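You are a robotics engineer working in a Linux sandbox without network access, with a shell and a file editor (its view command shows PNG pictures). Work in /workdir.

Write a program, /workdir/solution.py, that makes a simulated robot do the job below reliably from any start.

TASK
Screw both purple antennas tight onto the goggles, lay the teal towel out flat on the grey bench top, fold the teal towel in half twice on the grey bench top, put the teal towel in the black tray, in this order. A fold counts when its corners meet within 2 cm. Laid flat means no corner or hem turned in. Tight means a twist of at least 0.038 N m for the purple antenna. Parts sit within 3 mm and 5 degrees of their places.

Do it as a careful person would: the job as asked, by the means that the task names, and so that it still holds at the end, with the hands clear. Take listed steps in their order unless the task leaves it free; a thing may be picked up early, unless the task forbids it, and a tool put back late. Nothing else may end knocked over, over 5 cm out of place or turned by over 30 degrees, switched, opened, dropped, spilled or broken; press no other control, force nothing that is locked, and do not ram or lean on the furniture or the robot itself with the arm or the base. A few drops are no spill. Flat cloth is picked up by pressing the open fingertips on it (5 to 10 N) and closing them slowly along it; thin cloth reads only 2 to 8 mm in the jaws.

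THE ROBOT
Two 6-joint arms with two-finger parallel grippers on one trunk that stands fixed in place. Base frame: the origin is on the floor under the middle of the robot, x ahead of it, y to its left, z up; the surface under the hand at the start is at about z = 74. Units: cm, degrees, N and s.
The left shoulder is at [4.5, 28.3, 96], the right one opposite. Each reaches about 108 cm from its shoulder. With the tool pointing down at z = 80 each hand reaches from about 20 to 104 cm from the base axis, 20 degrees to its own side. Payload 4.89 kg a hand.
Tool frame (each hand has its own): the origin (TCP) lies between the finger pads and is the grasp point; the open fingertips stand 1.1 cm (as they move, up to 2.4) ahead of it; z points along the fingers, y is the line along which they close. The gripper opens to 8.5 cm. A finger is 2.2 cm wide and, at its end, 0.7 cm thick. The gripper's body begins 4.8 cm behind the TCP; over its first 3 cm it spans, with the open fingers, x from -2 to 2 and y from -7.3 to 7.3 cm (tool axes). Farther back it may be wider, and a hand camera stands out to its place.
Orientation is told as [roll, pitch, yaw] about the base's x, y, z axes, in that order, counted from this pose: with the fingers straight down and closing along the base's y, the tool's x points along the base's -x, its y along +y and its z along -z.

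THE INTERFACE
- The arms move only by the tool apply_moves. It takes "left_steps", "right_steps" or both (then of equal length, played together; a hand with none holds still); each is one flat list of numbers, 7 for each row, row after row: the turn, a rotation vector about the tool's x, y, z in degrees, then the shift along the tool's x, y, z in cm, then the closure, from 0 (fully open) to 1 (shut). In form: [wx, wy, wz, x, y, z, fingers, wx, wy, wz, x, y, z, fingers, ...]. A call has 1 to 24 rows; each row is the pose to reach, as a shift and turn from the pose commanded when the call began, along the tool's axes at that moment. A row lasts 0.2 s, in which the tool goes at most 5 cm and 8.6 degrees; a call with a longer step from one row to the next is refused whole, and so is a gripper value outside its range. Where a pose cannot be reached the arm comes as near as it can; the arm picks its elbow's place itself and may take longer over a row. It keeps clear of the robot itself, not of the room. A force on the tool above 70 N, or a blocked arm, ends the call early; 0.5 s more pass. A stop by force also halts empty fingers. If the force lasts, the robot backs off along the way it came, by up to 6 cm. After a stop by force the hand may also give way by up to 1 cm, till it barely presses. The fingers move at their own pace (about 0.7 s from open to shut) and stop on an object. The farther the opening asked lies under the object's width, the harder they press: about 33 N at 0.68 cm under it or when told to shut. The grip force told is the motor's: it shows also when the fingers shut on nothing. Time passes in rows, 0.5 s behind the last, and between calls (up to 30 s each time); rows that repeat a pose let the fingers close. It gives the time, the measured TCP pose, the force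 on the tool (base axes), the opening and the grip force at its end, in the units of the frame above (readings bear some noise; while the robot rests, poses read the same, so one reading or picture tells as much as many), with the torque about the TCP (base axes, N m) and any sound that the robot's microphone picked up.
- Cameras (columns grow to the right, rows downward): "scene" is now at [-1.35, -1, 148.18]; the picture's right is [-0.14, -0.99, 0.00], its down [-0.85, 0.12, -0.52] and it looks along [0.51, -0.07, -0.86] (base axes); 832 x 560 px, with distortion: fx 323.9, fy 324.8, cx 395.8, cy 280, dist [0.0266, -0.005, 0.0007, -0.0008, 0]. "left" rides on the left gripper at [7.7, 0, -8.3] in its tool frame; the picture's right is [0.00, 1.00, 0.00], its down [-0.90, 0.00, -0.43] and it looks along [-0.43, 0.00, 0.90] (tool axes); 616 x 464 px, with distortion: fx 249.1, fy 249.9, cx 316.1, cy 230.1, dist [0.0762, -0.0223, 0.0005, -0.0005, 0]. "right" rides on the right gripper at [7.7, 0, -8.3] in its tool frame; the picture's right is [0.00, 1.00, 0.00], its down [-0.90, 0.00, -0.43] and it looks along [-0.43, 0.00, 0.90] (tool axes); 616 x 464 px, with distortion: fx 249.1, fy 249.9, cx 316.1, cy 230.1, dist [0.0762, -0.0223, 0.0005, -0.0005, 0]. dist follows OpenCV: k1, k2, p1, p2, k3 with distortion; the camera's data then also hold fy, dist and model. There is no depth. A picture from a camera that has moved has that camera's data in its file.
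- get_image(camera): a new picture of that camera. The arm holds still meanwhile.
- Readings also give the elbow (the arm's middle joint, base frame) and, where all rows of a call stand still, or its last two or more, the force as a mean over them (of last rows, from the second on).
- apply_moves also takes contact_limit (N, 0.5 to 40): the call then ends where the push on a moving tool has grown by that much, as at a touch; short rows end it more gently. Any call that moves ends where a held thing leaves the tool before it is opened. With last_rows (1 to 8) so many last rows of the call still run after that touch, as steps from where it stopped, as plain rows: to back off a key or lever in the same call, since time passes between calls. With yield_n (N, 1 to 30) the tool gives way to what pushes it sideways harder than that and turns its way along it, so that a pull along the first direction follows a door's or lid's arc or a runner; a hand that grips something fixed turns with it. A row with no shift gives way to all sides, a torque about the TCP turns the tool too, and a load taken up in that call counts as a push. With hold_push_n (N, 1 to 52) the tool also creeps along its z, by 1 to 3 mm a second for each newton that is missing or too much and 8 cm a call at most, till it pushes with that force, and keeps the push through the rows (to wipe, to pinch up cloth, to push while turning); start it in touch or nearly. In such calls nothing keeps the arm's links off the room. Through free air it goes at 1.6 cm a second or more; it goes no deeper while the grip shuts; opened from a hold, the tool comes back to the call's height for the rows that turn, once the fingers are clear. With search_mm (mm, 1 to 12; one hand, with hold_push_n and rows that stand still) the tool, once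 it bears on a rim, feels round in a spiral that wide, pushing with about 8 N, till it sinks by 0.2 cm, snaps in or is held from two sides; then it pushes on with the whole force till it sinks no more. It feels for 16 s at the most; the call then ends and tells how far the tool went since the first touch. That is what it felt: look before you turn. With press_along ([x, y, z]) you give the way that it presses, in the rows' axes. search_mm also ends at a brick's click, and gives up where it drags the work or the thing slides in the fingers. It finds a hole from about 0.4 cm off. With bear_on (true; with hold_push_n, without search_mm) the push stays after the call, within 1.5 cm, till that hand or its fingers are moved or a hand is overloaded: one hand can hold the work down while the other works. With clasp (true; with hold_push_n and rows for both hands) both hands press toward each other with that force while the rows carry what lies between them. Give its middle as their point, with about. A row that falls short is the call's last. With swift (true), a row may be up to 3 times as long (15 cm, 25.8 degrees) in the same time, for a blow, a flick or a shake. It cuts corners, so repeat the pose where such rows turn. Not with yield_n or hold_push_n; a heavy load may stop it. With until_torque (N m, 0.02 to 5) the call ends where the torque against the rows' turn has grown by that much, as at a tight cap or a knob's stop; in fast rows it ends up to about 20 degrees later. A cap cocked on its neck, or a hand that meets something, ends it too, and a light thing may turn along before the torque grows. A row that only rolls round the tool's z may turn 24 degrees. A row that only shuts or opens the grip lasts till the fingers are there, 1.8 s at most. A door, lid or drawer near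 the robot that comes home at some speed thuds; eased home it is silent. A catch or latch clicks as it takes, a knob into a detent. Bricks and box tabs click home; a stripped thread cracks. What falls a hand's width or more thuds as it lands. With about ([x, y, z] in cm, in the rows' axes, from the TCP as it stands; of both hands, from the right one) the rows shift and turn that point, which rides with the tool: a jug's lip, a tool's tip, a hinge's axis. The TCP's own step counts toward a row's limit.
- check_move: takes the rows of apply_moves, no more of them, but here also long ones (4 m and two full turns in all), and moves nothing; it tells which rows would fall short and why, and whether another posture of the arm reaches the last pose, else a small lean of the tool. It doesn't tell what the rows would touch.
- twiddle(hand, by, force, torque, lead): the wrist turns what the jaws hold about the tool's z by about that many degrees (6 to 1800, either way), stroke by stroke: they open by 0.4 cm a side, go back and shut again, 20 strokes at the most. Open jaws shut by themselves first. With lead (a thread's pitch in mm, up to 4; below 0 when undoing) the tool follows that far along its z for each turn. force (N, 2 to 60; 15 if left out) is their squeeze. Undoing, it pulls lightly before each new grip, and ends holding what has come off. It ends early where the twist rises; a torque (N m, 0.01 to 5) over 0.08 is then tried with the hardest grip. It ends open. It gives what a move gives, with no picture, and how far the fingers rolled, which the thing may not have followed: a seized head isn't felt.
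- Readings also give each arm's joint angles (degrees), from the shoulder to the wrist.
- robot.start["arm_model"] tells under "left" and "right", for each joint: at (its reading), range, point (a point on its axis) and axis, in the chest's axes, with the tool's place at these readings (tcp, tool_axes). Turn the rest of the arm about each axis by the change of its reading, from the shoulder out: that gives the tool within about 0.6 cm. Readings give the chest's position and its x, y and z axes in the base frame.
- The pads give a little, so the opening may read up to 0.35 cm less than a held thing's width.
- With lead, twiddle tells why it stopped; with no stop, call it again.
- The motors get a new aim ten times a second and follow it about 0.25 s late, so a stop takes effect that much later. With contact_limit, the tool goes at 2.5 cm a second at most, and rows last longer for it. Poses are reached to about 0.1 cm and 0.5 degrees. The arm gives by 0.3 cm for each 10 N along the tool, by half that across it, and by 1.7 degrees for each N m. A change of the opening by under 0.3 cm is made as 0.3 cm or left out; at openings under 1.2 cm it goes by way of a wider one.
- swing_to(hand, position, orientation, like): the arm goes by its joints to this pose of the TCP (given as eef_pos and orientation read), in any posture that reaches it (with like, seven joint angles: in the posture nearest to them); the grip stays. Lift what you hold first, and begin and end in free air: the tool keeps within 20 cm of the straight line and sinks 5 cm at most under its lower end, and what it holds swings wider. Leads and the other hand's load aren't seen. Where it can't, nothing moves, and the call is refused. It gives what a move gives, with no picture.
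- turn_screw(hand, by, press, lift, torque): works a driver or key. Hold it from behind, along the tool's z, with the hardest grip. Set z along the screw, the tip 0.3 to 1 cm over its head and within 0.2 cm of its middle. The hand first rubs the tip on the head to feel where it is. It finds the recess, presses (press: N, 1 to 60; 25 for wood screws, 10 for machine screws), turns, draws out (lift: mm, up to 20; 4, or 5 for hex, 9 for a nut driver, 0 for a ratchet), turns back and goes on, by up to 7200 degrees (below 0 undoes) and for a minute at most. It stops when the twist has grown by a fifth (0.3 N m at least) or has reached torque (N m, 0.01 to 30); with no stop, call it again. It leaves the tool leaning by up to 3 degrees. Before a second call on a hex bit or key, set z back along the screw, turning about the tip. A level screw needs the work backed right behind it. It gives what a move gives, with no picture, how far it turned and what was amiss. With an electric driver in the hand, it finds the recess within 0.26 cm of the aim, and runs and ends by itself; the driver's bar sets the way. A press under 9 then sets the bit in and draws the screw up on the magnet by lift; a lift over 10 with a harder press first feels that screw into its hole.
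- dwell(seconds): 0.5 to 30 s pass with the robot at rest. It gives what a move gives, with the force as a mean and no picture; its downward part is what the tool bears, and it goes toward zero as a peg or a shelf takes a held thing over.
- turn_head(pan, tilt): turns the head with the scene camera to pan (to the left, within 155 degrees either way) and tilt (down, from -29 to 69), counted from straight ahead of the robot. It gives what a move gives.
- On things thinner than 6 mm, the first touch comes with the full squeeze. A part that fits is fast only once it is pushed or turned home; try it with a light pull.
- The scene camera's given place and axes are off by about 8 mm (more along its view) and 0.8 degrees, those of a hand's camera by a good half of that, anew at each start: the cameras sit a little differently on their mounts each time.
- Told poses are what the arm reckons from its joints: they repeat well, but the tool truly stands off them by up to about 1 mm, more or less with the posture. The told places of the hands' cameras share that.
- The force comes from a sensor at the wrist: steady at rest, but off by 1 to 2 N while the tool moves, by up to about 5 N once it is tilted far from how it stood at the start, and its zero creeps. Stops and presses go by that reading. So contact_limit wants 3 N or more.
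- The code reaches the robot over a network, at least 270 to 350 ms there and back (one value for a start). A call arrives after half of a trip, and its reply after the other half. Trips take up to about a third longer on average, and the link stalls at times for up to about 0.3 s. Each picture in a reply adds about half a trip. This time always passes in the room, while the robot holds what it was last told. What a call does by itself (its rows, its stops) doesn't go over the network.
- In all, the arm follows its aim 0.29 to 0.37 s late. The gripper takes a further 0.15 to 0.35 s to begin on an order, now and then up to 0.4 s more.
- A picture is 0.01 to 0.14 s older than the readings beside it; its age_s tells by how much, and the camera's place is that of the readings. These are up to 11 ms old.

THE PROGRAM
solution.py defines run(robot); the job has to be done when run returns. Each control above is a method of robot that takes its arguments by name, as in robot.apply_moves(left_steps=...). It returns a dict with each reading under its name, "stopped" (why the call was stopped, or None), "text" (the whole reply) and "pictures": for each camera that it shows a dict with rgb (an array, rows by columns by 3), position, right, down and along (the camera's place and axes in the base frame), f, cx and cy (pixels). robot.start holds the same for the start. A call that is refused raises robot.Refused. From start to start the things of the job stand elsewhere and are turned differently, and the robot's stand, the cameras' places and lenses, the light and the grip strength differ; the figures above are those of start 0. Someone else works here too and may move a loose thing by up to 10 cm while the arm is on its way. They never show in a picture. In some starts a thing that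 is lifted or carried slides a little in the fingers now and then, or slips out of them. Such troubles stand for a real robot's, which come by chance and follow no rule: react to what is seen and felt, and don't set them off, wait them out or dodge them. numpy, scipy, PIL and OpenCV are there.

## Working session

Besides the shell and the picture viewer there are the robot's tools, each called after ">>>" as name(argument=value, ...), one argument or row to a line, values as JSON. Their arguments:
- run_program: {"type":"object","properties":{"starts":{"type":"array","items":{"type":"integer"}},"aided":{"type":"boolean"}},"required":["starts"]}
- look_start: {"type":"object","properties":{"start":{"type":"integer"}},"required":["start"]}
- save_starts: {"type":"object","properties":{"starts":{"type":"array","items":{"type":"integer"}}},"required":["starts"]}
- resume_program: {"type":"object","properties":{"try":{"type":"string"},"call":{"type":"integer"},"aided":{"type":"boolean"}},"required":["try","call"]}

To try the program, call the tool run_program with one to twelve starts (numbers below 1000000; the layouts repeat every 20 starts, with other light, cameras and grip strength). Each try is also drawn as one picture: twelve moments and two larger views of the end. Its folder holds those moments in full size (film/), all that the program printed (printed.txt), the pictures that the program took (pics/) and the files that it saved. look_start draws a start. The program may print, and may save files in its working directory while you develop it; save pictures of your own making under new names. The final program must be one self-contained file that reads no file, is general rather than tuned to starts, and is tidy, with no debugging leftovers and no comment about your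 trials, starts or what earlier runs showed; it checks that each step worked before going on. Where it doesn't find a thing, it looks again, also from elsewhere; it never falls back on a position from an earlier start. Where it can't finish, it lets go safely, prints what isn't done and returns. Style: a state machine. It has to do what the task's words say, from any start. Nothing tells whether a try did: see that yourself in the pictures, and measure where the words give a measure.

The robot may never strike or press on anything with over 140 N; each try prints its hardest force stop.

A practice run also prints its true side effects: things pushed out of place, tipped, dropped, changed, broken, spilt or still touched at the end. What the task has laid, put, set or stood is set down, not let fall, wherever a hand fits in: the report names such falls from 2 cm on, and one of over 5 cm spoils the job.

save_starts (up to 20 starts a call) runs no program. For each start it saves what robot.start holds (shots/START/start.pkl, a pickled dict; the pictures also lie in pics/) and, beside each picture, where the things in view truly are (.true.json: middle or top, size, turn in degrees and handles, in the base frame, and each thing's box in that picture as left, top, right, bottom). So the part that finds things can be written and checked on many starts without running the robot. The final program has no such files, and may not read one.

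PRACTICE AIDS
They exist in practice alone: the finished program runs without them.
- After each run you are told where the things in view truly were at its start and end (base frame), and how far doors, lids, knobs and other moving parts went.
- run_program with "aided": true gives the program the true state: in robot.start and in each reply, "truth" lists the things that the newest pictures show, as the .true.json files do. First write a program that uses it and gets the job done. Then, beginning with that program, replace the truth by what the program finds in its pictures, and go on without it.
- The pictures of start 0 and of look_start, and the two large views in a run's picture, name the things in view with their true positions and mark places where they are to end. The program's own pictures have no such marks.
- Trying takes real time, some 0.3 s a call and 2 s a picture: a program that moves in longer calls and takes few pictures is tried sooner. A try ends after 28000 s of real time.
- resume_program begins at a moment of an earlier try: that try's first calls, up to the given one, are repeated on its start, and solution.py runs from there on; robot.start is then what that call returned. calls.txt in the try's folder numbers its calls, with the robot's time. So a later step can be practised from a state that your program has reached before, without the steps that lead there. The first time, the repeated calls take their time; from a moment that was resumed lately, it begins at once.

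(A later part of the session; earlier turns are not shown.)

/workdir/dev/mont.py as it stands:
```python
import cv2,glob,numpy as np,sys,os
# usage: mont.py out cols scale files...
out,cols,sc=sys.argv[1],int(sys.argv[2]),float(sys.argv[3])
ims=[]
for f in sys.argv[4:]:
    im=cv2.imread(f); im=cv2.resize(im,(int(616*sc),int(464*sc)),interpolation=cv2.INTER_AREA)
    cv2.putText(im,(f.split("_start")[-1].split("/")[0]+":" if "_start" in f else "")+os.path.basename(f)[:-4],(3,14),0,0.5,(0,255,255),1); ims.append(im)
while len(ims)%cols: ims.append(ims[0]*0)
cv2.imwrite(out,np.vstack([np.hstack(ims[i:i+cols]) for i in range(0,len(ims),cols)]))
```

```bash
cd /workdir; cat src/g_towel.py
```

```text
# ---------------------------------------------------------------- handling the towel

def fingertips_at(spot, axes, opening, order=None):
    """The pose whose lowest fingertip edge stands at a spot; order is the opening asked, if another."""
    edge = -PAD_HALF_WIDTH * np.sign(axes[2, 0]) * (abs(axes[2, 0]) > 0.1)
    return Pose(spot - axes @ (edge, 0.0, tip_length(opening)), axes, opening if order is None else order)


class EndGrip:
    """Both hands side by side at an end of the halved towel, leaning apart, their jaws closing along the strip."""

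    SPLAY = {LEFT: -20.0, RIGHT: 6.0}
    FLAP, INSET = 3.6, 2.0

    def __init__(self, long_side, short_side, z):
        self.way, self.across, self.z = unit(long_side), heading(azimuth(long_side) - 90.0), z
        self.offsets = {LEFT: self.INSET * unit(short_side), RIGHT: short_side - self.INSET * unit(short_side)}

    def places(self, corner, run):
        return {hand: corner + offset + run * self.way for hand, offset in self.offsets.items()}

    def poses(self, corner, run, rise, lean=0.0, opening=0.0, order=None):
        """The fingertips so far to the left of a loose corner and so high, the fingers leaning to the left."""
        return {hand: fingertips_at(at(place, self.z + rise), turn(at(self.way, 0.0), self.SPLAY[hand]) @ attitude(
            azimuth(SIDE[hand] * self.across), lean, azimuth(self.way)), opening, order)
            for hand, place in self.places(corner, run).items()}


class ClothHands:
    """Pinches cloth, carries it between two hands and lets it go."""

    def __init__(self, arms, site):
        self.arms, self.site = arms, site
        self.span, self.yaws = 0.0, {}

    def height(self, clearance):
        """The TCP's height at which shut fingertips stand this far over the bench."""
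        return self.site.z + TIP_SHUT + clearance

    def shut_at(self, hand, place, clearance, yaw):
        return self.arms.upright(hand, at(place, self.height(clearance)), yaw, 0.0)

    def park(self, hand):
        return {hand: Pose(at(self.site.parking[hand], self.site.z + 30), attitude(), JAW_MAX)}

    def look(self, place, height=38.0):
        """See the whole towel from above; None if it is not there."""
        for _ in range(3):
            self.arms.move({LEFT: self.arms.upright(LEFT, at(place - (3.0, 0.0), self.site.z + height), 0.0, JAW_MAX),
                            **self.park(RIGHT)})
            towel = Towel.seen(self.arms.view(LEFT), self.site.z + CLOTH)
            if towel is None or towel.whole and norm(towel.middle - place) < 12.0:
                break
            place = np.maximum(towel.middle, (ARM_NEAR, self.site.parking[RIGHT][1] + 25.0))
        log("LOOK", towel and towel.middle.round(1), tw(self.arms))  # dev
        return towel

    def confirm(self, hands):
        if not all(self.arms.holds(hand) for hand in hands):
            raise Setback("the towel is not in the fingers")

    # Pinching.

    def press(self, places, axes, opening, thickness, push=6.5):
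        """Set the open fingertips down at these places till they bear; returns the spots they then aim at."""
        arms = self.arms
        spots = {hand: at(place, self.site.z + thickness) for hand, place in places.items()}

        def descend(rise):
            rows = arms.paths({hand: fingertips_at(spots[hand] + rise * UP, axes[hand], opening) for hand in spots}, 3.0)
            if arms.play({hand: poses + poses[-1:] * 2 for hand, poses in rows.items()}):
                raise Setback("the fingers met something on their way down")
            return {hand: arms.force(hand)[2] for hand in spots}

        arms.move({hand: fingertips_at(spots[hand] + 9.0 * UP, axes[hand], opening) for hand in spots})
        free = descend(4.0)
        for _ in range(8):
            lacking = {hand: push - force + free[hand] for hand, force in descend(0.0).items()}
            log("  press", ["%.2f %.1f" % (spots[h][2] - 74, push - lacking[h]) for h in spots])  # dev
            if all(-3.5 < lack < 1.8 for lack in lacking.values()):
                return spots
            for hand, lack in lacking.items():
                spots[hand] = spots[hand] - np.clip(0.05 * lack, -1.0, 0.4) * UP
        raise Setback("the fingers found no footing")

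    def gather(self, spots, axes, opening, toward=np.zeros(2), ease=0.22):
        """Shut the pressed fingers slowly, drawing back as they lengthen, and lift what they have gathered.

        The finger that stands toward a given side keeps its place.
        """
        arms = self.arms
        for _ in range(4):
            widths = [*np.arange(max(map(arms.width, spots)) - 0.45, 1.2, -0.45), *[0.0] * 5]
            rolls = [0.1 * (-1) ** k for k in range(len(widths) - 1)] + [0.0]
            if not arms.play({hand: [fingertips_at(spot + at((opening - max(before, 1.0)) / 2 * toward, ease * (width == 0)),
                                                   axes[hand] @ turn(UP, roll), before, width)
                                     for before, width, roll in zip([max(map(arms.width, spots))] + widths, widths, rolls)]
                              for hand, spot in spots.items()}):
                break
        for _ in range(3):
            if not arms.play({hand: [arms.aim[hand].but(shift=rise * UP, opening=0.0) for rise in (1.0, 2.5)]
                              for hand in spots}):
                break
        arms.note(arms.reading, list(spots))

    def pinch_axes(self, hand, corner, yaw):
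        """Tool axes with both fingertips level, leaning as little as the arm needs."""
        low, high = (at(corner.tip + corner.inward, self.site.z + rise) for rise in (2.0, 13.0))
        for lean in sorted(range(-30, 31, 5), key=abs):
            axes = attitude(yaw, lean, yaw if heading(yaw) @ corner.inward > 0 else yaw + 180.0)
            if self.arms.reaches(hand, high, axes) and self.arms.cramped(hand, low, axes) <= 0:
                return axes
        return self.arms.upright(hand, low if self.arms.cramped(hand, low) > 0 else high, yaw, 0.0).axes

    def pinch(self, corners, yaws, layers, bite):
        """Look at each corner from close by and pinch it up; a hand that misses tries again.

        For a deep bite the fingers land on the bare bench beside the tip and slide in, so that no layer stays behind.
        """
        arms, corners = self.arms, dict(corners)
        opening = min(2 * bite + 3.8, JAW_MAX)
        for attempt in range(3):
            hands = [hand for hand in corners if not self.arms.holds(hand)]
            if not hands:
                break
            if attempt:
                self.release(hands)
            above = {hand: at(corners[hand].tip + corners[hand].inward, self.site.z + 13) for hand in hands}
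            axes = {hand: self.pinch_axes(hand, corners[hand], yaws[hand]) for hand in hands}
            arms.move({hand: Pose(above[hand], axes[hand], opening) for hand in hands})
            places, slides = {}, {}
            for hand in hands:
                corner = Towel(arms.view(hand), self.site.z + min(layers, 3) * CLOTH).corner_near(corners[hand], 4.0)
                depth = bite + 0.3 * (corner.angle < 75) + 0.2 * (axes[hand][2, 2] > -0.98) + 0.5 * attempt
                corners[hand], slides[hand] = corner, (depth - 0.6) * (bite > 1.8) * corner.inward
                places[hand] = corner.tip + depth * corner.inward - slides[hand]
            spots = self.press(places, axes, opening, 0.0, 6.5 if layers == 1 else 4.5)
            if bite > 1.8:
                spots = {hand: spot + at(slides[hand], 0.0) for hand, spot in spots.items()}
                arms.move({hand: fingertips_at(spots[hand], axes[hand], opening) for hand in hands}, step=0.5)
            self.gather(spots, axes, opening)
            for h in hands: c = corners[h]; d = min(corners_now(arms) - arms.aim[h].position, key=norm); log("PQ", h, attempt, layers, "ang %.0f w %.2f along %.1f lat %.1f z %.1f" % (c.angle, arms.width(h), d[:2] @ c.inward, np.cross(c.inward, d[:2]), d[2]), "t", arms.reading["t"])  # dev
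        self.confirm(corners)
        return corners

    def pat(self, hand, place, yaw, opening, push):
        """Press a pinched place of the folded towel flat."""
        arms = self.arms
        axes = arms.upright(hand, at(place, self.site.z + 9.0), yaw, opening).axes
        arms.move({hand: fingertips_at(at(place, self.site.z + 7.0), axes, opening)})
        arms.move({hand: fingertips_at(at(place, self.site.z + 4.0), axes, opening)})
        arms.play(arms.paths({hand: fingertips_at(at(place, self.site.z + 0.8), axes, opening)}, 0.4), contact_limit=push)
        arms.move({hand: arms.aim[hand].but(shift=10.0 * UP)}, step=2.0)

    def release(self, hands, opening=4.5):
        """Open slowly and draw the fingers off along their length."""
        arms = self.arms
        arms.jaws(dict.fromkeys(hands, opening), rows=3)
        arms.move({hand: arms.aim[hand].but(shift=-12 * arms.aim[hand].axes[:, 2]) for hand in hands})

    # Carrying with both hands.

    def link_hands(self):
        """From now on both hands keep their span and turn with the line between them."""
        _, line, self.span = self.line()
        self.yaws = {hand: self.arms.yaw(hand) - line for hand in HANDS}

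    def line(self):
        """The middle between the hands, the azimuth from the right to the left one, and their span."""
        left, right = (self.arms.aim[hand].position for hand in HANDS)
        return (left + right) / 2, azimuth(left - right), norm((left - right)[:2])

    def tauten(self, length, stride=0.5):
        """Part the hands until the hem between them is just straight."""
        arms, pulls = self.arms, []
        middle, line, span = self.line()
        for self.span in np.arange(min(span, length - 0.5) - 0.2, length + 0.3, stride):
            self.carry([(middle[:2], middle[2] - self.height(0.0), line)])
            pulls.append((arms.force(RIGHT) - arms.force(LEFT))[:2] @ heading(line) / 2)
            if pulls[-1] > min(pulls) + 1.0:
                self.span -= 0.4
                break
        log("TAUT", "%.1f -> %.1f" % (span, self.span), np.round(pulls, 1), [arms.width(h) for h in HANDS])  # dev

    def carry(self, stations, step=3.5):
        """Lead the linked hands through stations: their middle (x, y), their clearance, their line's azimuth."""
        middle, line, _ = self.line()
        last, goals = np.array([*middle, line]), {hand: [] for hand in HANDS}
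        for place, clearance, line in stations:
            station = np.array([*place, self.height(clearance), last[3] + wrap(line - last[3])])
            for q in np.linspace(last, station, 2 + int(abs(station[3] - last[3]) / 15))[1:]:
                for hand in HANDS:
                    position = q[:3] + at(SIDE[hand] * self.span / 2 * heading(q[3]), 0.0)
                    goals[hand].append(self.arms.upright(hand, position, q[3] + self.yaws[hand], 0.0))
            last = station
        self.arms.move(goals, step)
        self.confirm(HANDS)

    def take_edge(self, corners, later_middle):
        """Pinch two corners that will hang side by side, the right hand's on the right."""
        turning = wrap(90.0 - azimuth(corners[LEFT].tip - corners[RIGHT].tip))
        half = norm(corners[LEFT].tip - corners[RIGHT].tip) / 2
        yaws = {}
        for hand, corner in corners.items():
            later = later_middle + (0.0, SIDE[hand] * half)
            yaws[hand] = azimuth(corner.inward)
            if abs(self.arms.wrist_turn(hand, later, yaws[hand] + turning)) > 110:
                yaws[hand] = self.arms.easier_yaw(hand, corner.tip, yaws[hand], later, turning)
        self.pinch(corners, yaws, 1, 0.6)
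        self.link_hands()

    def let_go(self):
        """Lay what the hands may hold on the free lane, and rise with open jaws."""
        arms, site = self.arms, self.site
        held = [hand for hand in HANDS if arms.holds(hand)]
        if held:
            places = np.array([arms.aim[hand].position[:2] for hand in held])
            shift = np.maximum((site.near + 18.0, site.right) - places.min(axis=0), 0.0)
            top = max(site.z + 40.0 * (shift[1] > 5.0), site.z + 16.0, *(arms.aim[hand].position[2] for hand in held))
            for share, z in ((0.0, top), (1.0, top), (1.0, site.z + 5.0)):
                arms.play(arms.paths({hand: arms.upright(hand, at(place + share * shift, z), arms.yaw(hand), 0.0)
                                      for hand, place in zip(held, places)}, 3.0))
        arms.jaws(dict.fromkeys(HANDS, 5.0))
        for hand in HANDS:
            aim = arms.aim[hand]
            arms.play(arms.paths({hand: aim.but(at(aim.position, max(aim.position[2], site.z + 21.0)))}, 4.0))


class TowelWork(ClothHands):
    """Spreads, folds and stows the towel, using the free lane of the bench."""

    AHEAD = np.array([1.0, 0.0])

    def lane(self):
        """The middle of the place where the towel is spread."""
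        return np.array([self.site.near + TOWEL_SHORT / 2, self.site.right + TOWEL_LONG / 2])

    # Spreading.

    def retrieve(self, near):
        """With the right hand, find the towel wherever it lies, take it by its bulk and lay it on the lane."""
        arms, site = self.arms, self.site
        arms.move(self.park(LEFT))

        def cloth_in(view):
            places = find_paint(view, "teal", site.z)
            return places if len(places) > 200 else None

        places = site.search("the towel", cloth_in, near)
        places = site.search("the towel", cloth_in, places.mean(axis=0))
        depth = spatial.cKDTree(places).query_ball_point(places, 4.0, return_length=True) / 200
        place = places[np.argmax(4.0 * depth + [min(site.clearance(place), 7.0) for place in places])]
        above = arms.upright(RIGHT, at(place, site.z + 16.0), 0.0, 6.5)
        arms.move({RIGHT: above})
        arms.play(arms.paths({RIGHT: fingertips_at(at(place, site.z), above.axes, 6.5)}, 0.5), contact_limit=4.0)
        arms.jaws({RIGHT: 0.0}, rows=16, hold_push_n=6.0)
        arms.move({RIGHT: self.shut_at(RIGHT, place, 44.0, 0.0)}, step=3.0)
        self.confirm([RIGHT])
        end = np.array([site.near + 14.0, site.right + 6.0])
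        arms.move({RIGHT: [self.shut_at(RIGHT, end + (0.0, aside), clearance, 0.0) for aside, clearance in ((0.0, 44.0), (6.0, 4.0))]})
        self.release([RIGHT], 6.5)

    def free_corner(self, towel):
        """The most corner-like tip of a heap that the left hand can take without touching anything else, or None."""
        def merit(corner):
            return min(self.site.clearance(corner.tip), 12.0) - abs(corner.angle - 85.0) / 15.0

        return max((corner for corner in towel.corners() if self.arms.reaches(LEFT, at(corner.tip, self.height(3.0)))
                    and self.site.clearance(corner.tip) > 5.0 and corner.tip[0] > self.site.front + 3.0), key=merit, default=None)

    def draw_out(self, corner, layers, bite):
        """Hang the towel from a corner and lay it along the lane; returns its far end and how far off that is."""
        arms, site = self.arms, self.site
        start, lane = np.array([site.near + 2.0, site.right - 3.0]), 68.0
        way = heading(lane)
        turning = wrap(lane + 180.0 - azimuth(corner.inward))
        yaw = arms.easier_yaw(LEFT, corner.tip, azimuth(corner.inward), start + 30 * way, turning)
        corner = self.pinch({LEFT: corner}, {LEFT: yaw}, layers, bite)[LEFT]
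        arms.move({LEFT: [self.shut_at(LEFT, corner.tip + (0.0, 4.0), 24.0, yaw),
                          self.shut_at(LEFT, start + 6 * way, 50.0, yaw + turning),
                          self.shut_at(LEFT, start, 56.0, yaw + turning)]})
        self.confirm([LEFT])
        arms.move({LEFT: [self.shut_at(LEFT, start + run * way, clearance, yaw + turning)
                          for run, clearance in ((16.0, 49.0), (32.0, 37.0), (62.0, 7.0), (68.0, 2.0))]}, step=4.0)
        self.confirm([LEFT])
        arms.move({RIGHT: arms.upright(RIGHT, at(start + 18 * way, site.z + 24.0), lane, JAW_MAX)})
        towel, held = Towel(arms.view(RIGHT), site.z + CLOTH), arms.aim[LEFT].position[:2]
        tail = max(towel.corners(), key=lambda c: norm(c.tip - held), default=None)
        if tail is None:
            raise Setback("the towel's far end is not in view")
        log("TAIL", tail.tip.round(1), "%.0f %.0f len %.1f" % (tail.angle, azimuth(tail.inward), norm(tail.tip - held)), tw(arms))  # dev
        return tail, norm(tail.tip - held)

    def lay_diagonal(self, tail):
        """With one corner in the left hand, take the opposite one and lay the towel out between them."""
        arms, site = self.arms, self.site
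        self.pinch({RIGHT: tail}, {RIGHT: azimuth(tail.inward)}, 1, 0.8)
        self.link_hands()
        end = np.array([site.near + 1.0, site.right])
        line = next((line for line in range(90, 55, -5)
                     if arms.reaches(RIGHT, at(end + (TOWEL_SHORT + 1) * heading(line - 56), self.height(2.0)))), 60)
        middle, back = end + 25 * heading(line), heading(line - 90)
        self.carry([(middle + 16 * back, 27.0, line), (middle + 32 * back, 25.0, line)], step=4.5)
        self.tauten(np.hypot(TOWEL_LONG, TOWEL_SHORT) - 1.5, 1.2)
        self.carry([(middle + run * back, clearance, line) for run, clearance in ((25, 19), (6, 4), (0, 0.7))])
        self.release(HANDS)

    def open_heap(self, corner):
        """Work from any tip of a heap to two opposite corners, and lay the towel out between those."""
        for attempt in range(3):
            if attempt:
                self.release([LEFT])
                self.arms.move(self.park(RIGHT))
            corner, length = self.draw_out(corner, *((1, 0.8) if attempt else (2, 1.5)))
            if length > (45.0 if attempt else 48.0):
                break
        self.lay_diagonal(corner)

    def hang_by_hem(self, corners, start, way):
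        """Take the corners of a long hem and hang the towel over a place, from which it will go this way."""
        self.take_edge(corners, start)
        middle, line, _ = self.line()
        self.carry([(middle[:2] + 2 * way, 13.0, line), (start + 7 * way, TOWEL_SHORT + 5, 90), (start, TOWEL_SHORT + 2, 90)], 4.5)
        self.tauten(TOWEL_LONG)

    def lay_flat(self, first, second):
        """Hang the towel from the corners of a long hem and draw it onto the bench."""
        site = self.site
        outward = first.tip[1] < second.tip[1]
        way = self.AHEAD if outward else -self.AHEAD
        end = np.array([max(site.near, site.front + 11.0) + TOWEL_SHORT if outward
                        else max(site.near + 1.0, min(site.front + 19.5, 42.0)), self.lane()[1]])
        start = end - (TOWEL_SHORT + 9) * way
        self.hang_by_hem({RIGHT: first, LEFT: second} if outward else {LEFT: first, RIGHT: second}, start, way)
        self.carry([(start + 12 * way, TOWEL_SHORT - 4, 90), (end - 5 * way, 4.0, 90), (end, 0.5, 90)], step=3.0)
        self.release(HANDS)

    # Folding.

    def tip_below(self, hand, expected, layers, within):
        return Towel(self.arms.view(hand), self.site.z + layers * CLOTH).corner_near(expected, within).tip

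    def fold_once(self, towel):
        """Hang the towel from its near long hem, drape it onto the bench and bring that hem back onto the other.

        Returns the middle of the strip that this makes.
        """
        frame = towel.frame()
        k = min((k for k in range(4) if sides_of(frame)[k] > 36), key=lambda k: frame[k, 0] + frame[(k + 1) % 4, 0])
        start = np.array([max(self.site.front + 0.5, 37.5), self.lane()[1]])
        rep = Rep2(self.arms, 1)  # dev
        self.hang_by_hem({LEFT: corner_of(frame, k), RIGHT: corner_of(frame, k + 1)}, start, self.AHEAD)
        self.carry([(start + run * self.AHEAD, clearance, 90)
                    for run, clearance in ((4, TOWEL_SHORT - 4), (18, 16.5), (28, 12), (18, 9.5), (14, 7.5))], step=3.0)
        rep("UNDER", start)  # dev
        tips = {hand: self.tip_below(hand, Corner(start + (6.5, SIDE[hand] * TOWEL_LONG / 2), (1.0, -SIDE[hand])), 1, 8.0)
                for hand in HANDS}
        line = azimuth(tips[LEFT] - tips[RIGHT])
        back = heading(line - 90)
        end = (tips[LEFT] + tips[RIGHT]) / 2 + P["s"] * heading(line) - 0.4 * back
        self.carry([(end + run * back, clearance, line) for run, clearance in ((4, 4.5), (1.2, 2.1), (0, 0.6))], step=1.5)
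        self.release(HANDS)
        rep("FOLD1", end)  # dev
        return end + TOWEL_SHORT / 4 * back

    def take_end(self, grip, corner):
        """Gather both layers of the strip's end into the jaws; corner is its loose corner."""
        arms, opening = self.arms, grip.FLAP + 1.0
        above = grip.poses(corner.tip, 1.0, 11.0, 6.0, opening)
        arms.move({hand: [pose.but(shift=at(-SIDE[hand] * 8.0 * grip.across, 7.0)), pose] for hand, pose in above.items()})
        tip = self.tip_below(LEFT, corner, 2, 3.0)
        self.rep.o = tip; self.rep("PICK"); log("   frame-tip", (corner.tip - tip).round(1))  # dev
        axes = {hand: pose.axes for hand, pose in above.items()}
        spots = self.press(grip.places(tip, grip.FLAP - opening / 2), axes, opening, 0.28, 6.0)
        self.gather(spots, axes, opening, grip.way, 0.15)
        self.rep("GRIP"); log("   w", [arms.width(h) for h in HANDS])  # dev
        self.confirm(HANDS)

    def lead_end(self, grip, tip, stations, step):
        """Lead the held end through stations: how far beyond a tip, how high, how much the fingers lean."""
        poses = [grip.poses(tip, *station) for station in stations]
        self.arms.move({hand: [pair[hand] for pair in poses] for hand in HANDS}, step)
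        self.confirm(HANDS)

    def fold_again(self, towel):
        """Lift the strip's right end, draw the strip within the right hand's reach and lay that end on the other.

        Returns the place of the four corners.
        """
        arms, site, frame = self.arms, self.site, towel.frame()
        k = right_end(frame, TOWEL_LONG)
        grip = EndGrip(frame[k - 1] - frame[k], frame[(k + 1) % 4] - frame[k], site.z)
        rep = self.rep = Rep(arms, frame[k - 1], grip.way, grip.across); rep("START")  # dev
        self.take_end(grip, corner_of(frame, k))
        for drawn in range(8, 40):
            tip = frame[k - 1] - drawn * grip.way
            pose = grip.poses(tip, 0.0, 10.0)[RIGHT]
            if arms.reaches(RIGHT, pose.position, pose.axes) or tip[1] - TOWEL_LONG / 2 < site.right - 6.0:
                break
        self.lead_end(grip, tip, ((max(drawn - 42.0, -27.0), 8.0, 10.0), (-34.2, 16.0, 15.0), (-23.0, 16.5), (-13.0, 14.0), (-9.0, 10.0)), 3.0)
        aim = tip  # dev
        tip = self.tip_below(LEFT, Corner(tip, grip.across - grip.way), 2, 8.0)
        log("   drawn", drawn, (tip - aim).round(1), tip.round(1)); rep.o = tip; rep("UNDER")  # dev
        low, short, goal = P["low"], grip.FLAP + P["short"], tip + P["across"] * grip.across
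        self.lead_end(grip, goal, ((-short - 3.0, low + 3.5), (-short - 0.5, low + 1.0), (-short, low)), 1.5)
        rep("LAID")  # dev
        opened = [grip.poses(goal, width / 2 - short - 0.2, low + 0.3 + 0.1 * width, 0.0, width, min(width + 1.0, P["open"]))
                  for width in (0.6, *np.linspace(0.6, P["open"], 8))]
        arms.play({hand: [pair[hand] for pair in opened] for hand in HANDS})
        rep("OPEN")  # dev
        apart = {LEFT: at(-8.0 * grip.across, 14.0), RIGHT: at(-14.0 * grip.way, 14.0)}
        arms.move({hand: [arms.aim[hand].but(shift=shift) for shift in (6.0 * UP, apart[hand])] for hand in HANDS}, step=3.0)
        rep("FOLD2"); arms.move(self.park(RIGHT))  # dev
        if P["pat"]: self.pat(LEFT, tip + 2.2 * (grip.across - grip.way), 0.0, 0.0, 4.0); rep("PAT0")  # dev
        arms.move({LEFT: arms.upright(LEFT, at(tip + (4, -2), site.z + 12), 0, 8.5)}); arms.view(LEFT)  # dev
        return tip

    # Stowing.

    def stow(self, towel):
        """Pinch all four corners, carry the towel by them and draw it into the tray."""
        arms, site, frame = self.arms, self.site, towel.frame()
        k = int(np.argmax(frame @ (-1.0, 1.0)))
        corner, bite = towel.corner_near(corner_of(frame, k), 6.0), P["bite"]
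        long_side = max(frame[(k + 1) % 4] - frame[k], frame[k - 1] - frame[k], key=norm)
        body = frame.mean(axis=0) - corner.tip - bite * corner.inward
        arms.move(self.park(LEFT))
        site.find_tray_again()
        turning = wrap(site.tray_heading - azimuth(long_side))
        end = site.tray - turn(UP, turning)[:2, :2] @ body + 1.5 * heading(site.tray_heading)
        trail, length = heading(azimuth(body) + turning), 2 * norm(body) + bite
        start, yaw = end + length * trail, azimuth(corner.inward)
        arms.move({RIGHT: arms.upright(RIGHT, at(corner.tip, site.z + 24.0), yaw, JAW_MAX)})
        grip = self.pinch({RIGHT: corner}, {RIGHT: yaw}, 4, bite)[RIGHT].tip + bite * corner.inward
        self.rep("SGRIP")  # dev

        def leaning(place, clearance, lean, turned=turning):
            poses = (fingertips_at(at(place, site.z + clearance), attitude(yaw + turned, -tilt, yaw + turned), 0.0)
                     for tilt in range(lean, 0, -5))
            return (next((pose for pose in poses if arms.reaches(RIGHT, pose.position, pose.axes)), None)
                    or self.shut_at(RIGHT, place, clearance, yaw + turned))

        arms.move({RIGHT: [leaning(grip + shift, clearance, lean, 0.0) for shift, clearance, lean in (
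            ((-1, 0), 6, 25), ((-3, -2), 14, 50), ((-3, -6), 24, 70), ((-1, -10), length + 13, 70))]}, step=3.0)
        self.rep("HANG")  # dev
        arms.move({RIGHT: [leaning(start - 2 * trail, length + 13, 70), leaning(start, length + 2, 70)]}, step=3.5)
        self.confirm([RIGHT])
        arms.move({RIGHT: [leaning(start - 6 * trail, length - 5, 70), leaning(end + 6 * trail, 8, 35),
                           leaning(end + 1.5 * trail, 3, 0), leaning(end, 0.9, 0)]}, step=2.5)
        self.rep.o = end - bite * heading(yaw + turning); self.rep.w, self.rep.a = heading(azimuth(self.rep.w) + turning), heading(azimuth(self.rep.a) + turning); self.rep("STOWED")  # dev
        self.release([RIGHT], 7.0)
        self.rep("END")  # dev
        d = heading(yaw + turning); self.pat(RIGHT, end - 0.5 * d, yaw + turning, 0.0, 4.0); self.rep("PAT1"); self.pat(RIGHT, end + 2.5 * d, yaw + turning, 0.0, 4.0); self.rep("PAT2")  # dev
```

```bash
cd /workdir; cat src/h_main.py src/d_cloth.py; cat dev/build.sh dev/e45.py dev/util.py
```

```text
# ---------------------------------------------------------------- the job

STEPS = ("screw the antennas on", "lay the towel flat", "fold the towel twice", "put the towel in the tray")


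class Job:
    """The state machine. Each state is a method that returns the next state, the last one None."""

    MOST_STATES, MOST_SETBACKS = 90, 14

    def __init__(self, robot):
        self.robot, self.arms = robot, Arms(robot)
        self.site = Site(self.arms)
        self.antennas, self.cloth = None, TowelWork(self.arms, self.site)
        self.undone = list(STEPS)
        self.antenna = self.place = self.stud = self.towel = None
        self.setbacks = self.misses = self.lays = self.folds = 0

    def run(self):
        state = self.prepare
        for _ in range(self.MOST_STATES):
            log("STATE", state.__name__, "t %.0f" % self.arms.reading["t"])  # dev
            try:
                state = state()
            except (Setback, self.robot.Refused) as trouble:
                log("SETBACK", trouble, brief(self.arms, LEFT), brief(self.arms, RIGHT), ants(self.arms), tw(self.arms)); self.arms.view("scene")  # dev
                print("setback:", str(trouble)[:60])
                self.setbacks += 1
                state = self.recover if self.setbacks <= self.MOST_SETBACKS else None
            if state is None:
                break
        self.finish()

    def working_on_towel(self):
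        return STEPS[0] not in self.undone

    # Setting out, recovering and ending.

    def prepare(self):
        arms, site = self.arms, self.site
        for hand in HANDS:
            if not arms.calibrate(hand):
                arms.mount.pop(hand)
        arms.move(self.cloth.park(LEFT))
        site.survey()
        site.feel_top(site.free_spot())
        self.antennas = AntennaWork(arms, site)
        return self.choose_antenna

    def let_go(self):
        self.arms.rest(hands=HANDS)
        (self.antennas if self.antennas and not self.working_on_towel() else self.cloth).let_go()

    def recover(self):
        self.let_go()
        if self.antennas is None:
            return self.prepare
        return self.inspect if self.working_on_towel() else self.survey

    def finish(self):
        try:
            self.let_go()
            self.arms.move({**self.cloth.park(LEFT), **self.cloth.park(RIGHT)})
        except (Setback, self.robot.Refused) as trouble:
            print("the hands could not be parked:", trouble)
        print("not done: " + ", ".join(self.undone) if self.undone else "the job is done")

    # The antennas.

    def survey(self):
        self.site.survey()
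        return self.choose_antenna

    def choose_antenna(self):
        site, goggles = self.site, self.site.goggles
        if self.stud is not None:
            self.stud = min(goggles.studs, key=lambda stud: norm(stud - self.stud))
            if not any(stud is self.stud for stud in goggles.bare):
                return self.take_seated
            self.stud = None
        if not goggles.bare:
            self.undone = list(STEPS[1:])
            self.place = site.teal.mean(axis=0) if len(site.teal) else self.cloth.lane()
            return self.inspect
        self.antennas.spot = site.free_spot()
        self.place = min(site.caps, key=lambda cap: norm(cap - self.antennas.spot), default=goggles.middle)
        return self.examine

    def examine(self):
        site, work = self.site, self.antennas
        self.antenna = work.examine(self.place, self.misses)
        if self.antenna is None:
            self.misses += 1
            self.place = site.search("a loose antenna", lambda view: min(
                find_caps(view, site.z, site.goggles), key=lambda cap: norm(cap - self.place), default=None), self.place, 26.0)
            return self.survey if self.misses % 3 == 0 else self.examine
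        if self.antenna.slope > 65.0:
            return self.seat
        return self.stand if work.ready_to_stand(self.antenna) else self.fetch

    def fetch(self):
        self.antennas.fetch(self.antenna, self.setbacks)
        self.place = self.antennas.spot
        return self.examine

    def stand(self):
        self.antennas.stand(self.antenna)
        self.place = self.antennas.spot
        return self.examine

    def seat(self):
        work = self.antennas
        foot = work.take_upright(self.antenna)
        nut = work.nut_in_hand(self.arms.view(RIGHT))
        self.stud = work.locate_stud(nut)
        work.seat(self.stud, foot, nut)
        return self.tighten

    def take_seated(self):
        self.antennas.take_upright(self.antennas.locate_seated(self.stud))
        return self.tighten

    def tighten(self):
        self.antennas.screw()
        self.stud = None
        return self.survey

    # The towel.

    def inspect(self):
        """See how far the towel has come; whatever is not as it should be is spread anew."""
        self.towel = towel = self.cloth.look(self.place)
        self.undone = list(STEPS[1:])
        if towel is None:
            return self.retrieve
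        self.place = towel.middle
        seen(towel, self.folds)  # dev
        if self.folds == 2 and towel.lies_quartered():
            self.undone = list(STEPS[3:])
            return self.stow
        if self.folds >= 1 and towel.lies_halved():
            self.undone = list(STEPS[2:])
            return self.fold_again
        self.folds = 0
        if towel.lies_flat():
            self.undone = list(STEPS[2:])
            return self.fold_once
        return self.spread

    def retrieve(self):
        self.folds = 0
        self.cloth.retrieve(self.place)
        self.place = self.cloth.lane() - (0.0, 12.0)
        return self.inspect

    def spread(self):
        cloth = self.cloth
        hem = self.towel.hem_to_lay_by(trust_folds=self.lays == 0) if self.lays < 3 else None
        corner = None if hem else cloth.free_corner(self.towel)
        if not hem and not corner:
            return self.retrieve
        self.place, self.lays = cloth.lane(), self.lays + 1 if hem else 0
        if hem:
            cloth.lay_flat(*hem)
        else:
            cloth.open_heap(corner)
        return self.inspect

    def fold_once(self):
        self.lays = 0
        self.place = self.cloth.fold_once(self.towel)
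        self.folds = 1
        return self.inspect

    def fold_again(self):
        self.place = self.cloth.fold_again(self.towel) + (TOWEL_SHORT / 4, -TOWEL_LONG / 4)
        self.folds = 2
        return self.inspect

    def stow(self):
        self.cloth.stow(self.towel)
        return self.check_tray

    def check_tray(self):
        site = self.site
        towel = site.search("the towel", lambda view: Towel.seen(view, site.z + 1.5), site.tray - (2.0, 0.0))
        seen(towel, "tray"); log("TRAY", (towel.middle - site.tray).round(1), site.in_tray(towel.ring))  # dev
        if site.in_tray(towel.ring) and towel.lies_quartered():
            self.undone = []
            return None
        self.place = towel.middle
        return self.retrieve


def run(robot):
    Job(robot).run()


# ---------------------------------------------------------------- seeing the towel

class Corner:
    """A tip of the towel's outline, with the way into the cloth."""

    def __init__(self, tip, inward, angle=90.0):
        self.tip, self.inward, self.angle = np.array(tip, float), unit(inward), angle


class Towel:
    """What one picture shows of the towel as it lies at a height."""

    SPACING = 0.1

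    def __init__(self, view, z):
        self.view, self.z = view, z
        paint = cv2.morphologyEx(view.paint("teal").astype(np.uint8), cv2.MORPH_CLOSE, np.ones((3, 3), np.uint8))
        paint = cv2.GaussianBlur(cv2.morphologyEx(paint, cv2.MORPH_OPEN, np.ones((3, 3), np.uint8)) * 255, (0, 0), 0.9)
        fine = cv2.resize(paint, None, fx=3, fy=3, interpolation=cv2.INTER_LINEAR) > 175
        contours = cv2.findContours(fine.astype(np.uint8), cv2.RETR_EXTERNAL, cv2.CHAIN_APPROX_NONE)[0]
        contours = [c for c in contours if cv2.contourArea(c) > 2000]
        if not contours:
            raise Setback("the towel is not in view")
        pixels = (max(contours, key=cv2.contourArea)[:, 0] - 1.0) / 3
        self.whole = bool(np.all(pixels > 2) and np.all(pixels < np.array(paint.shape[::-1]) - 3))
        ring = view.on_plane(pixels, z)
        self.area = cv2.contourArea(ring.astype(np.float32), oriented=True)
        if self.area < 0:
            ring, self.area = ring[::-1], -self.area
        ring = ndimage.gaussian_filter1d(ring, 2.0, axis=0, mode="wrap")
        arc = np.concatenate([[0], np.cumsum(np.minimum(np.linalg.norm(np.diff(ring, axis=0), axis=1), 2.0))])
        even = np.arange(0, arc[-1], self.SPACING)
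        self.ring = np.column_stack([np.interp(even, arc, ring[:, 0]), np.interp(even, arc, ring[:, 1])])
        self.middle = (self.ring.min(axis=0) + self.ring.max(axis=0)) / 2

    @classmethod
    def seen(cls, view, z):
        """The towel in this view, or None."""
        try:
            return cls(view, z)
        except Setback:
            return None

    def distance(self, points):
        """How far points lie from the outline."""
        return spatial.cKDTree(self.ring).query(points)[0]

    def corners(self, chord=4.0):
        """The outline's outward corners."""
        count = int(chord / self.SPACING)
        ahead, behind = np.roll(self.ring, -count, axis=0) - self.ring, np.roll(self.ring, count, axis=0) - self.ring
        first = np.degrees(np.arctan2(ahead[:, 1], ahead[:, 0]))
        angle = (np.degrees(np.arctan2(behind[:, 1], behind[:, 0])) - first) % 360
        sharpest = angle == ndimage.minimum_filter1d(angle, 2 * count + 1, mode="wrap")
        return [Corner(self.ring[k], heading(first[k] + angle[k] / 2), angle[k])
                for k in np.flatnonzero(sharpest & (angle < 135))]

    def corner_near(self, expected, within=3.0):
        """The tip that points the same way as an expected corner and lies near it."""
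        offsets = self.ring - expected.tip
        near = offsets[np.linalg.norm(offsets, axis=1) < within + 3.0]
        if len(near) > 20:
            across = heading(azimuth(expected.inward) + 90)
            depth = near @ expected.inward
            cap = near[depth < depth.min() + 1.2] @ across
            tip = expected.tip + depth.min() * expected.inward + (cap.min() + cap.max()) / 2 * across
            if norm(tip - expected.tip) < within and np.ptp(cap) < 7.0:
                return Corner(tip, expected.inward, expected.angle)
        raise Setback("a corner of the towel is not where it was")

    def frame(self):
        """The corners, anticlockwise, of the four straight sides that fit the outline best."""
        box = cv2.boxPoints(cv2.minAreaRect(self.ring.astype(np.float32))).astype(float)
        if cv2.contourArea(box.astype(np.float32), oriented=True) < 0:
            box = box[::-1]
        lines = []
        for start, end in zip(box, np.roll(box, -1, axis=0)):
            along, inward = unit(end - start), heading(azimuth(end - start) + 90)
            run, depth = (self.ring - start) @ along / norm(end - start), (self.ring - start) @ inward
            side = (run > 0.15) & (run < 0.85) & (depth < 4.0)
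            slope, gap = np.polyfit(run[side], depth[side], 1) if side.sum() > 20 else (0.0, 0.0)
            lines.append((start + gap * inward, end - start + slope * inward))
        return np.array([p + u * np.linalg.solve(np.column_stack([u, -v]), q - p)[0]
                         for (p, u), (q, v) in zip(lines[-1:] + lines[:-1], lines)])

    def stray(self, frame):
        """How far the outline strays from a frame at the worst."""
        border = frame.astype(np.float32)
        return max(abs(cv2.pointPolygonTest(border, tuple(map(float, p)), True)) for p in self.ring[::5])

    def shade(self, places):
        """How much darker the cloth is at these places than around them."""
        brightness = np.log(self.view.light)
        return sample(ndimage.gaussian_filter(brightness, 4.0) - brightness, self.view.project(raised(places, self.z)))

    def hem_shows(self, start, end):
        """The share of a line along which a hem shows, as the outline or as a shadow on cloth below."""
        line = start + np.linspace(0.1, 0.9, 40)[:, None] * (end - start)
        strip = line[:, None] + np.linspace(-2.8, 2.8, 29)[:, None] * heading(azimuth(end - start) + 90)
        inside = self.distance(strip) > 0.8
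        return float(np.mean(((self.shade(strip) * inside).max(axis=1) > 0.03) | (self.distance(line) < 1.6)))

    def creased(self, frame, margin=2.2):
        """The area within a frame, away from its sides, that the shadows of hems and creases cover."""
        first, second = frame[1] - frame[0], frame[3] - frame[0]
        a, b = np.meshgrid(*(np.arange(margin, norm(side) - margin, 0.25) / norm(side) for side in (first, second)))
        places = frame[0] + a[..., None] * first + b[..., None] * second
        places += (a * b)[..., None] * (frame[2] - frame[1] - second)
        return float(np.sum(self.shade(places) > 0.04)) * 0.25 ** 2

    def lies_as(self, short, long, slack, stray, cut):
        """Whether the outline is that of a rectangle of this size, none of whose corners is cut short."""
        frame = self.frame()
        return bool(np.all(np.abs(np.sort(sides_of(frame)) - (short, short, long, long)) < slack)
                    and self.stray(frame) < stray and self.distance(frame).max() < cut)

    def lies_flat(self):
        return (self.lies_as(TOWEL_SHORT, TOWEL_LONG - 1.0, 3.0, 2.8, 1.8) and self.area > 0.93 * TOWEL_SHORT * TOWEL_LONG
                and self.creased(self.frame()) < 4.0)

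    def lies_halved(self):
        return self.lies_as(TOWEL_SHORT / 2 + 0.5, TOWEL_LONG, 2.0, 1.4, 1.7)

    def lies_quartered(self):
        return self.lies_as(TOWEL_SHORT / 2 + 0.8, TOWEL_LONG / 2, *P["slack"])

    def soundest_hem(self):
        """Of a nearly open towel, the corners of the long side that is least cut short."""
        frame = self.frame()
        corners = [corner_of(frame, k) for k in range(4)]
        for corner in corners:
            corner.tip = self.ring[np.argmin(self.ring @ corner.inward)]
        gaps = np.maximum(self.distance(frame), 1.3)
        k = min(range(4), key=lambda k: max(gaps[k], gaps[(k + 1) % 4])
                + 0.5 * abs(norm(corners[k].tip - corners[(k + 1) % 4].tip) - TOWEL_LONG))
        return corners[k], corners[(k + 1) % 4]

    def long_hems(self):
        """Pairs of corners that a long hem joins, the cloth to the left of the way from first to second."""
        corners, hems = self.corners(), []
        for first, second in itertools.permutations(corners, 2):
            way = azimuth(second.tip - first.tip)
            leans = wrap(azimuth(first.inward) - way), wrap(way + 180 - azimuth(second.inward))
            fits = abs(norm(second.tip - first.tip) - TOWEL_LONG) < 3.5 and all(-5 < lean < 75 for lean in leans)
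            if fits and any(c.angle > 75 and abs(lean - c.angle / 2) < 14 for c, lean in zip((first, second), leans)):
                hems.append((self.hem_shows(first.tip, second.tip), first, second))
        return sorted(hems, key=lambda hem: -hem[0])

    def hem_to_lay_by(self, trust_folds):
        """The corners of a long hem by which the towel can be laid flat, or None."""
        if self.area > 0.85 * TOWEL_SHORT * TOWEL_LONG:
            return self.soundest_hem()
        hems = [hem for hem in self.long_hems() if hem[0] > 0.6 and trust_folds]
        return max(hems, key=lambda hem: hem[0] - 0.01 * (abs(hem[1].angle - 90) + abs(hem[2].angle - 90)))[1:] if hems else None


def sides_of(frame):
    return np.linalg.norm(np.roll(frame, -1, axis=0) - frame, axis=1)


def corner_of(frame, k):
    return Corner(frame[k % 4], unit(frame[(k + 1) % 4] - frame[k % 4]) + unit(frame[(k - 1) % 4] - frame[k % 4]))


def right_end(frame, length):
    """The index of the frame's corner that begins its right-hand end, an end between sides of this length."""
    ends = [k for k in range(4) if abs(sides_of(frame)[k - 1] - length) < 3.5]
    return min(ends, key=lambda k: frame[k, 1] + frame[(k + 1) % 4, 1])
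#!/bin/bash
# build.sh experiment.py... : library + dev helpers + experiment
cd /workdir; cat src/[a-y]_*.py dev/util.py $(for f in "$@"; do echo dev/$f; done) > solution.py; python3 -m py_compile solution.py; date
def run(robot):
    global P
    order = [0, 1, 3, 6, 7, 9, 10, 13, 19, 17, 12, 2, 4, 5, 8, 11, 14, 15, 18, 16]; V = order.index(layout(robot.start))
    P = dict(s=(0.6, 0.6, 0.2, 0.9)[V % 4], low=(2.0, 2.8, 2.4)[V % 3], short=0.0, across=-0.4, open=4.6, bite=3.8, slack=(4.0, 3.0, 4.0), pat=V % 2)
    log(P)
    job = Job(robot); job.MOST_SETBACKS = 3
    A, site, W = job.arms, job.site, job.cloth
    def prepare():
        for h in HANDS: A.calibrate(h)
        A.move(job.cloth.park(LEFT)); site.survey(); job.antennas = 1; job.undone = list(STEPS[1:])
        job.place = site.teal.mean(axis=0) if len(site.teal) else job.cloth.lane(); log("SITE", site.near, site.right, site.front, job.place)
        return job.inspect
    sp = job.spread
    def spread(): return sp() if A.reading["t"] < 200 else None
    if V < 12: job.prepare, job.spread = prepare, spread
    else:
        def inspect(): return None
        job.inspect = inspect
        ex = job.examine
        def examine(): return ex() if A.reading["t"] < 330 else None
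        job.examine = examine
    try: job.run()
    except Exception as e:
        import traceback; log(traceback.format_exc()); print("EXC", e)

# ---- dev helpers
import pickle, os
def things(r, name):
    return [o for o in r.get("truth", []) if o["name"] == name]
def log(*a):
    with open("log.txt", "a") as f: print(*a, file=f)
def brief(A, h):
    r = A.reading
    return "t %.1f %s %s F %s w %.2f gf %.1f %s" % (r["t"], r[h + "_eef_pos"], r[h + "_orientation"], r[h + "_ft_force"], r[h + "_gripper_width"], r[h + "_grasp_force"], (r["stopped"] or "")[:150])
def tw(A):
    t = things(A.reading, "teal towel")
    return (t[0]["own_corners"], t[0]["lies_open"], t[0]["top_z"]) if t else None
def ants(A):
    return [(o["centre"], o["yaw"], o["tilt"]) for o in things(A.reading, "purple antenna") + things(A.reading, "video goggles")]
def true_studs(A):
    return [(np.array(o["centre"][:2]) + k * 5.45 * heading(o["yaw"]) + 3.4 * heading(o["yaw"] - 90)).round(2) for o in things(A.reading, "video goggles") for k in (1, -1)]
def corners_now(A): return np.array(tw(A)[0])
class Rep:
    def __init__(s, A, origin, way, across):
        c = corners_now(A); s.A, s.o, s.w, s.a = A, origin, way, across
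        u = (c[:, :2] - origin) @ way; i = np.argsort(-u); lo = sorted(i[:2], key=lambda k: c[k, 2]); hi = sorted(i[2:], key=lambda k: -c[k, 2])
        s.order = [lo[0], lo[1], hi[0], hi[1]]
    def __call__(s, name):
        c = corners_now(s.A); log(name, " ".join("%s(%.1f %.1f %.1f)" % (n, (c[i, :2] - s.o) @ s.w, (c[i, :2] - s.o) @ s.a, c[i, 2] - 74) for n, i in zip("CDBA", s.order)), "max %.1f" % spatial.distance.pdist(c[:, :2]).max(), tw(s.A)[1:], "F %.1f" % norm(s.A.force(LEFT)))
class Rep2:
    def __init__(s, A, layers):
        c = corners_now(A); s.A = A; i = np.argsort(-c[:, 1]); key = (lambda k: c[k, 0]) if layers == 1 else (lambda k: c[k, 2])
        s.order = sorted(i[:2], key=key) + sorted(i[2:], key=key); s.names = ("Ln", "Lf", "Rn", "Rf") if layers == 1 else "CDAB"
        if layers == 2 and hasattr(A, "low"): s.order = sorted(i[:2], key=lambda k: k not in A.low) + sorted(i[2:], key=lambda k: k not in A.low)
    def __call__(s, name, origin=None):
        c = corners_now(s.A); o = c[:, :2].mean(axis=0) if origin is None else origin
        if name == "HANG" and s.names != "CDAB": s.A.low = list(np.argsort(c[:, 0])[:2])
        log(name, " ".join("%s(%.1f %.1f %.1f)" % (n, *(c[i, :2] - o), c[i, 2] - 74) for n, i in zip(s.names, s.order)), "m%.1f" % spatial.distance.pdist(c[:, :2]).max(), tw(s.A)[1:])
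LAYOUTS = [[31.5, -10.3], [41.7, -35.2], [49.7, -9.7], [45.1, -24.2], [49.9, -23.1], [35.6, -13.6], [35.1, -13.2], [40.3, -16.4], [43.9, -14.4], [41.3, -12.8], [47.6, -18.3], [46.4, -28.5], [30.9, -9.5], [43.9, -18.8], [49.6, -26.7], [31.9, -14.1], [39.0, -25.7], [35.4, -25.6], [53.7, -29.3], [55.5, -4.1]]
def layout(s0): return int(np.argmin(np.linalg.norm(np.array(LAYOUTS) - things(s0, 'video goggles')[0]['centre'][:2], axis=1)))
def seen(t, tag):
    f = t.frame(); log("SEEN", tag, sides_of(f).round(1), "stray %.1f cut" % t.stray(f), t.distance(f).round(1), "creased %.1f area %.0f" % (t.creased(f), t.area), [round(h[0], 2) for h in t.long_hems()])
```

```bash
cd /workdir; ls runs | grep 064; d=$(ls -d runs/064* | head -1); tail -25 $d/log.txt | cut -c1-260; tail -12 $d/calls.txt | cut -c1-200; cat dev/e46.py; cat dev/r.sh
```

```text
064_start1
064_start11
064_start12
064_start14
064_start15
064_start16
064_start18
064_start19
064_start2
064_start4
064_start5
064_start8
STOP stopped in row 8 (right hand): the force on the tool changed by as much as was asked; the commanded pose now lies on the row's line, as far  t: 89.9 | left_eef_pos: [41.97, 50.0, 104.04] | left_orientation: [0.0, -0.1, 0.1] | left_ft_force: [0.4, 0.1, -0.
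  set down -0.10 t 89.9 [66.9, -36.45, 78.43] [0.1, -42.0, 90.3] F [0.2, -0.6, 0.0] w 1.63 gf 20.5 stopped in row 8 (right hand): the force on the tool changed by as much as was asked; the commanded pose now lies on the row's line, as far along as t
STATE examine t 96
EXAM stands [ 66.88 -34.73  77.99] [([66.9, -34.7, 76.3], -170.0, 0), ([33.3, -27.5, 74.8], -95.0, 87), ([41.7, -35.2, 76.6], 88.0, 0)]
STATE seat t 101
  closed t 109.0 [66.91, -34.71, 78.93] [-0.3, -0.1, -95.4] F [-0.2, -0.2, 0.2] w 1.63 gf 17.8 
  nut [0.   0.12 4.17] [0.   0.1  4.45]
STUD [ 44.85 -40.83  78.68] [array([ 45.29, -29.87]), array([ 44.91, -40.77])]
Traceback (most recent call last):
  File "solution.py", line 1807, in run
    job.run()
    ~~~~~~~^^
  File "solution.py", line 1538, in run
    state = state()
  File "solution.py", line 1630, in seat
    work.seat(self.stud, foot, nut)
    ~~~~~~~~~^^^^^^^^^^^^^^^^^^^^^^
  File "solution.py", line 981, in seat
    self.centre(foot, stud)
    ~~~~~~~~~~~^^^^^^^^^^^^
  File "solution.py", line 952, in centre
    off = (place - pose.position - pose.axes @ point)[:2]
           ~~~~~~^~~~~~~~~~~~~~~
ValueError: operands could not be broadcast together with shapes (2,) (3,) 

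51 101.7 s get_image
52 103.3 s apply_moves
53 105.7 s apply_moves
54 107.8 s apply_moves
55 109.0 s apply_moves
56 109.4 s get_image
57 111.2 s apply_moves
58 114.1 s apply_moves
59 114.4 s get_image
60 117.3 s apply_moves
61 117.7 s get_image
62 119.5 s apply_moves
def run(robot):
    global P
    P = dict(s=0.0, low=2.0, short=-0.1, across=-0.4, open=4.6, bite=3.8, slack=(4.0, 3.0, 4.0))
    job = Job(robot); job.MOST_SETBACKS = 0
    A, site, W = job.arms, job.site, job.cloth
    def prepare():
        for h in HANDS: A.calibrate(h)
        A.move(job.cloth.park(LEFT)); site.survey(); job.antennas = 1; job.undone = list(STEPS[1:])
        job.place = np.array([56.0, 22.0]); job.folds = 1
        return job.inspect
    job.prepare = prepare
    job.spread = job.retrieve = lambda: None
    try: job.run()
    except Exception as e:
        import traceback; log(traceback.format_exc()); print("EXC", e)
cd /workdir; date; d=$(ls -d runs/*/ | tail -1); echo $d; grep -v "^mount\|^LOOK" $d/log.txt | sed 's/ (0\.[0-9]*, /  top /' | cut -c1-130; python3 dev/mont.py /tmp/m.png 4 0.62 $(ls $d/pics/*.png | tail -${1:-8})
```

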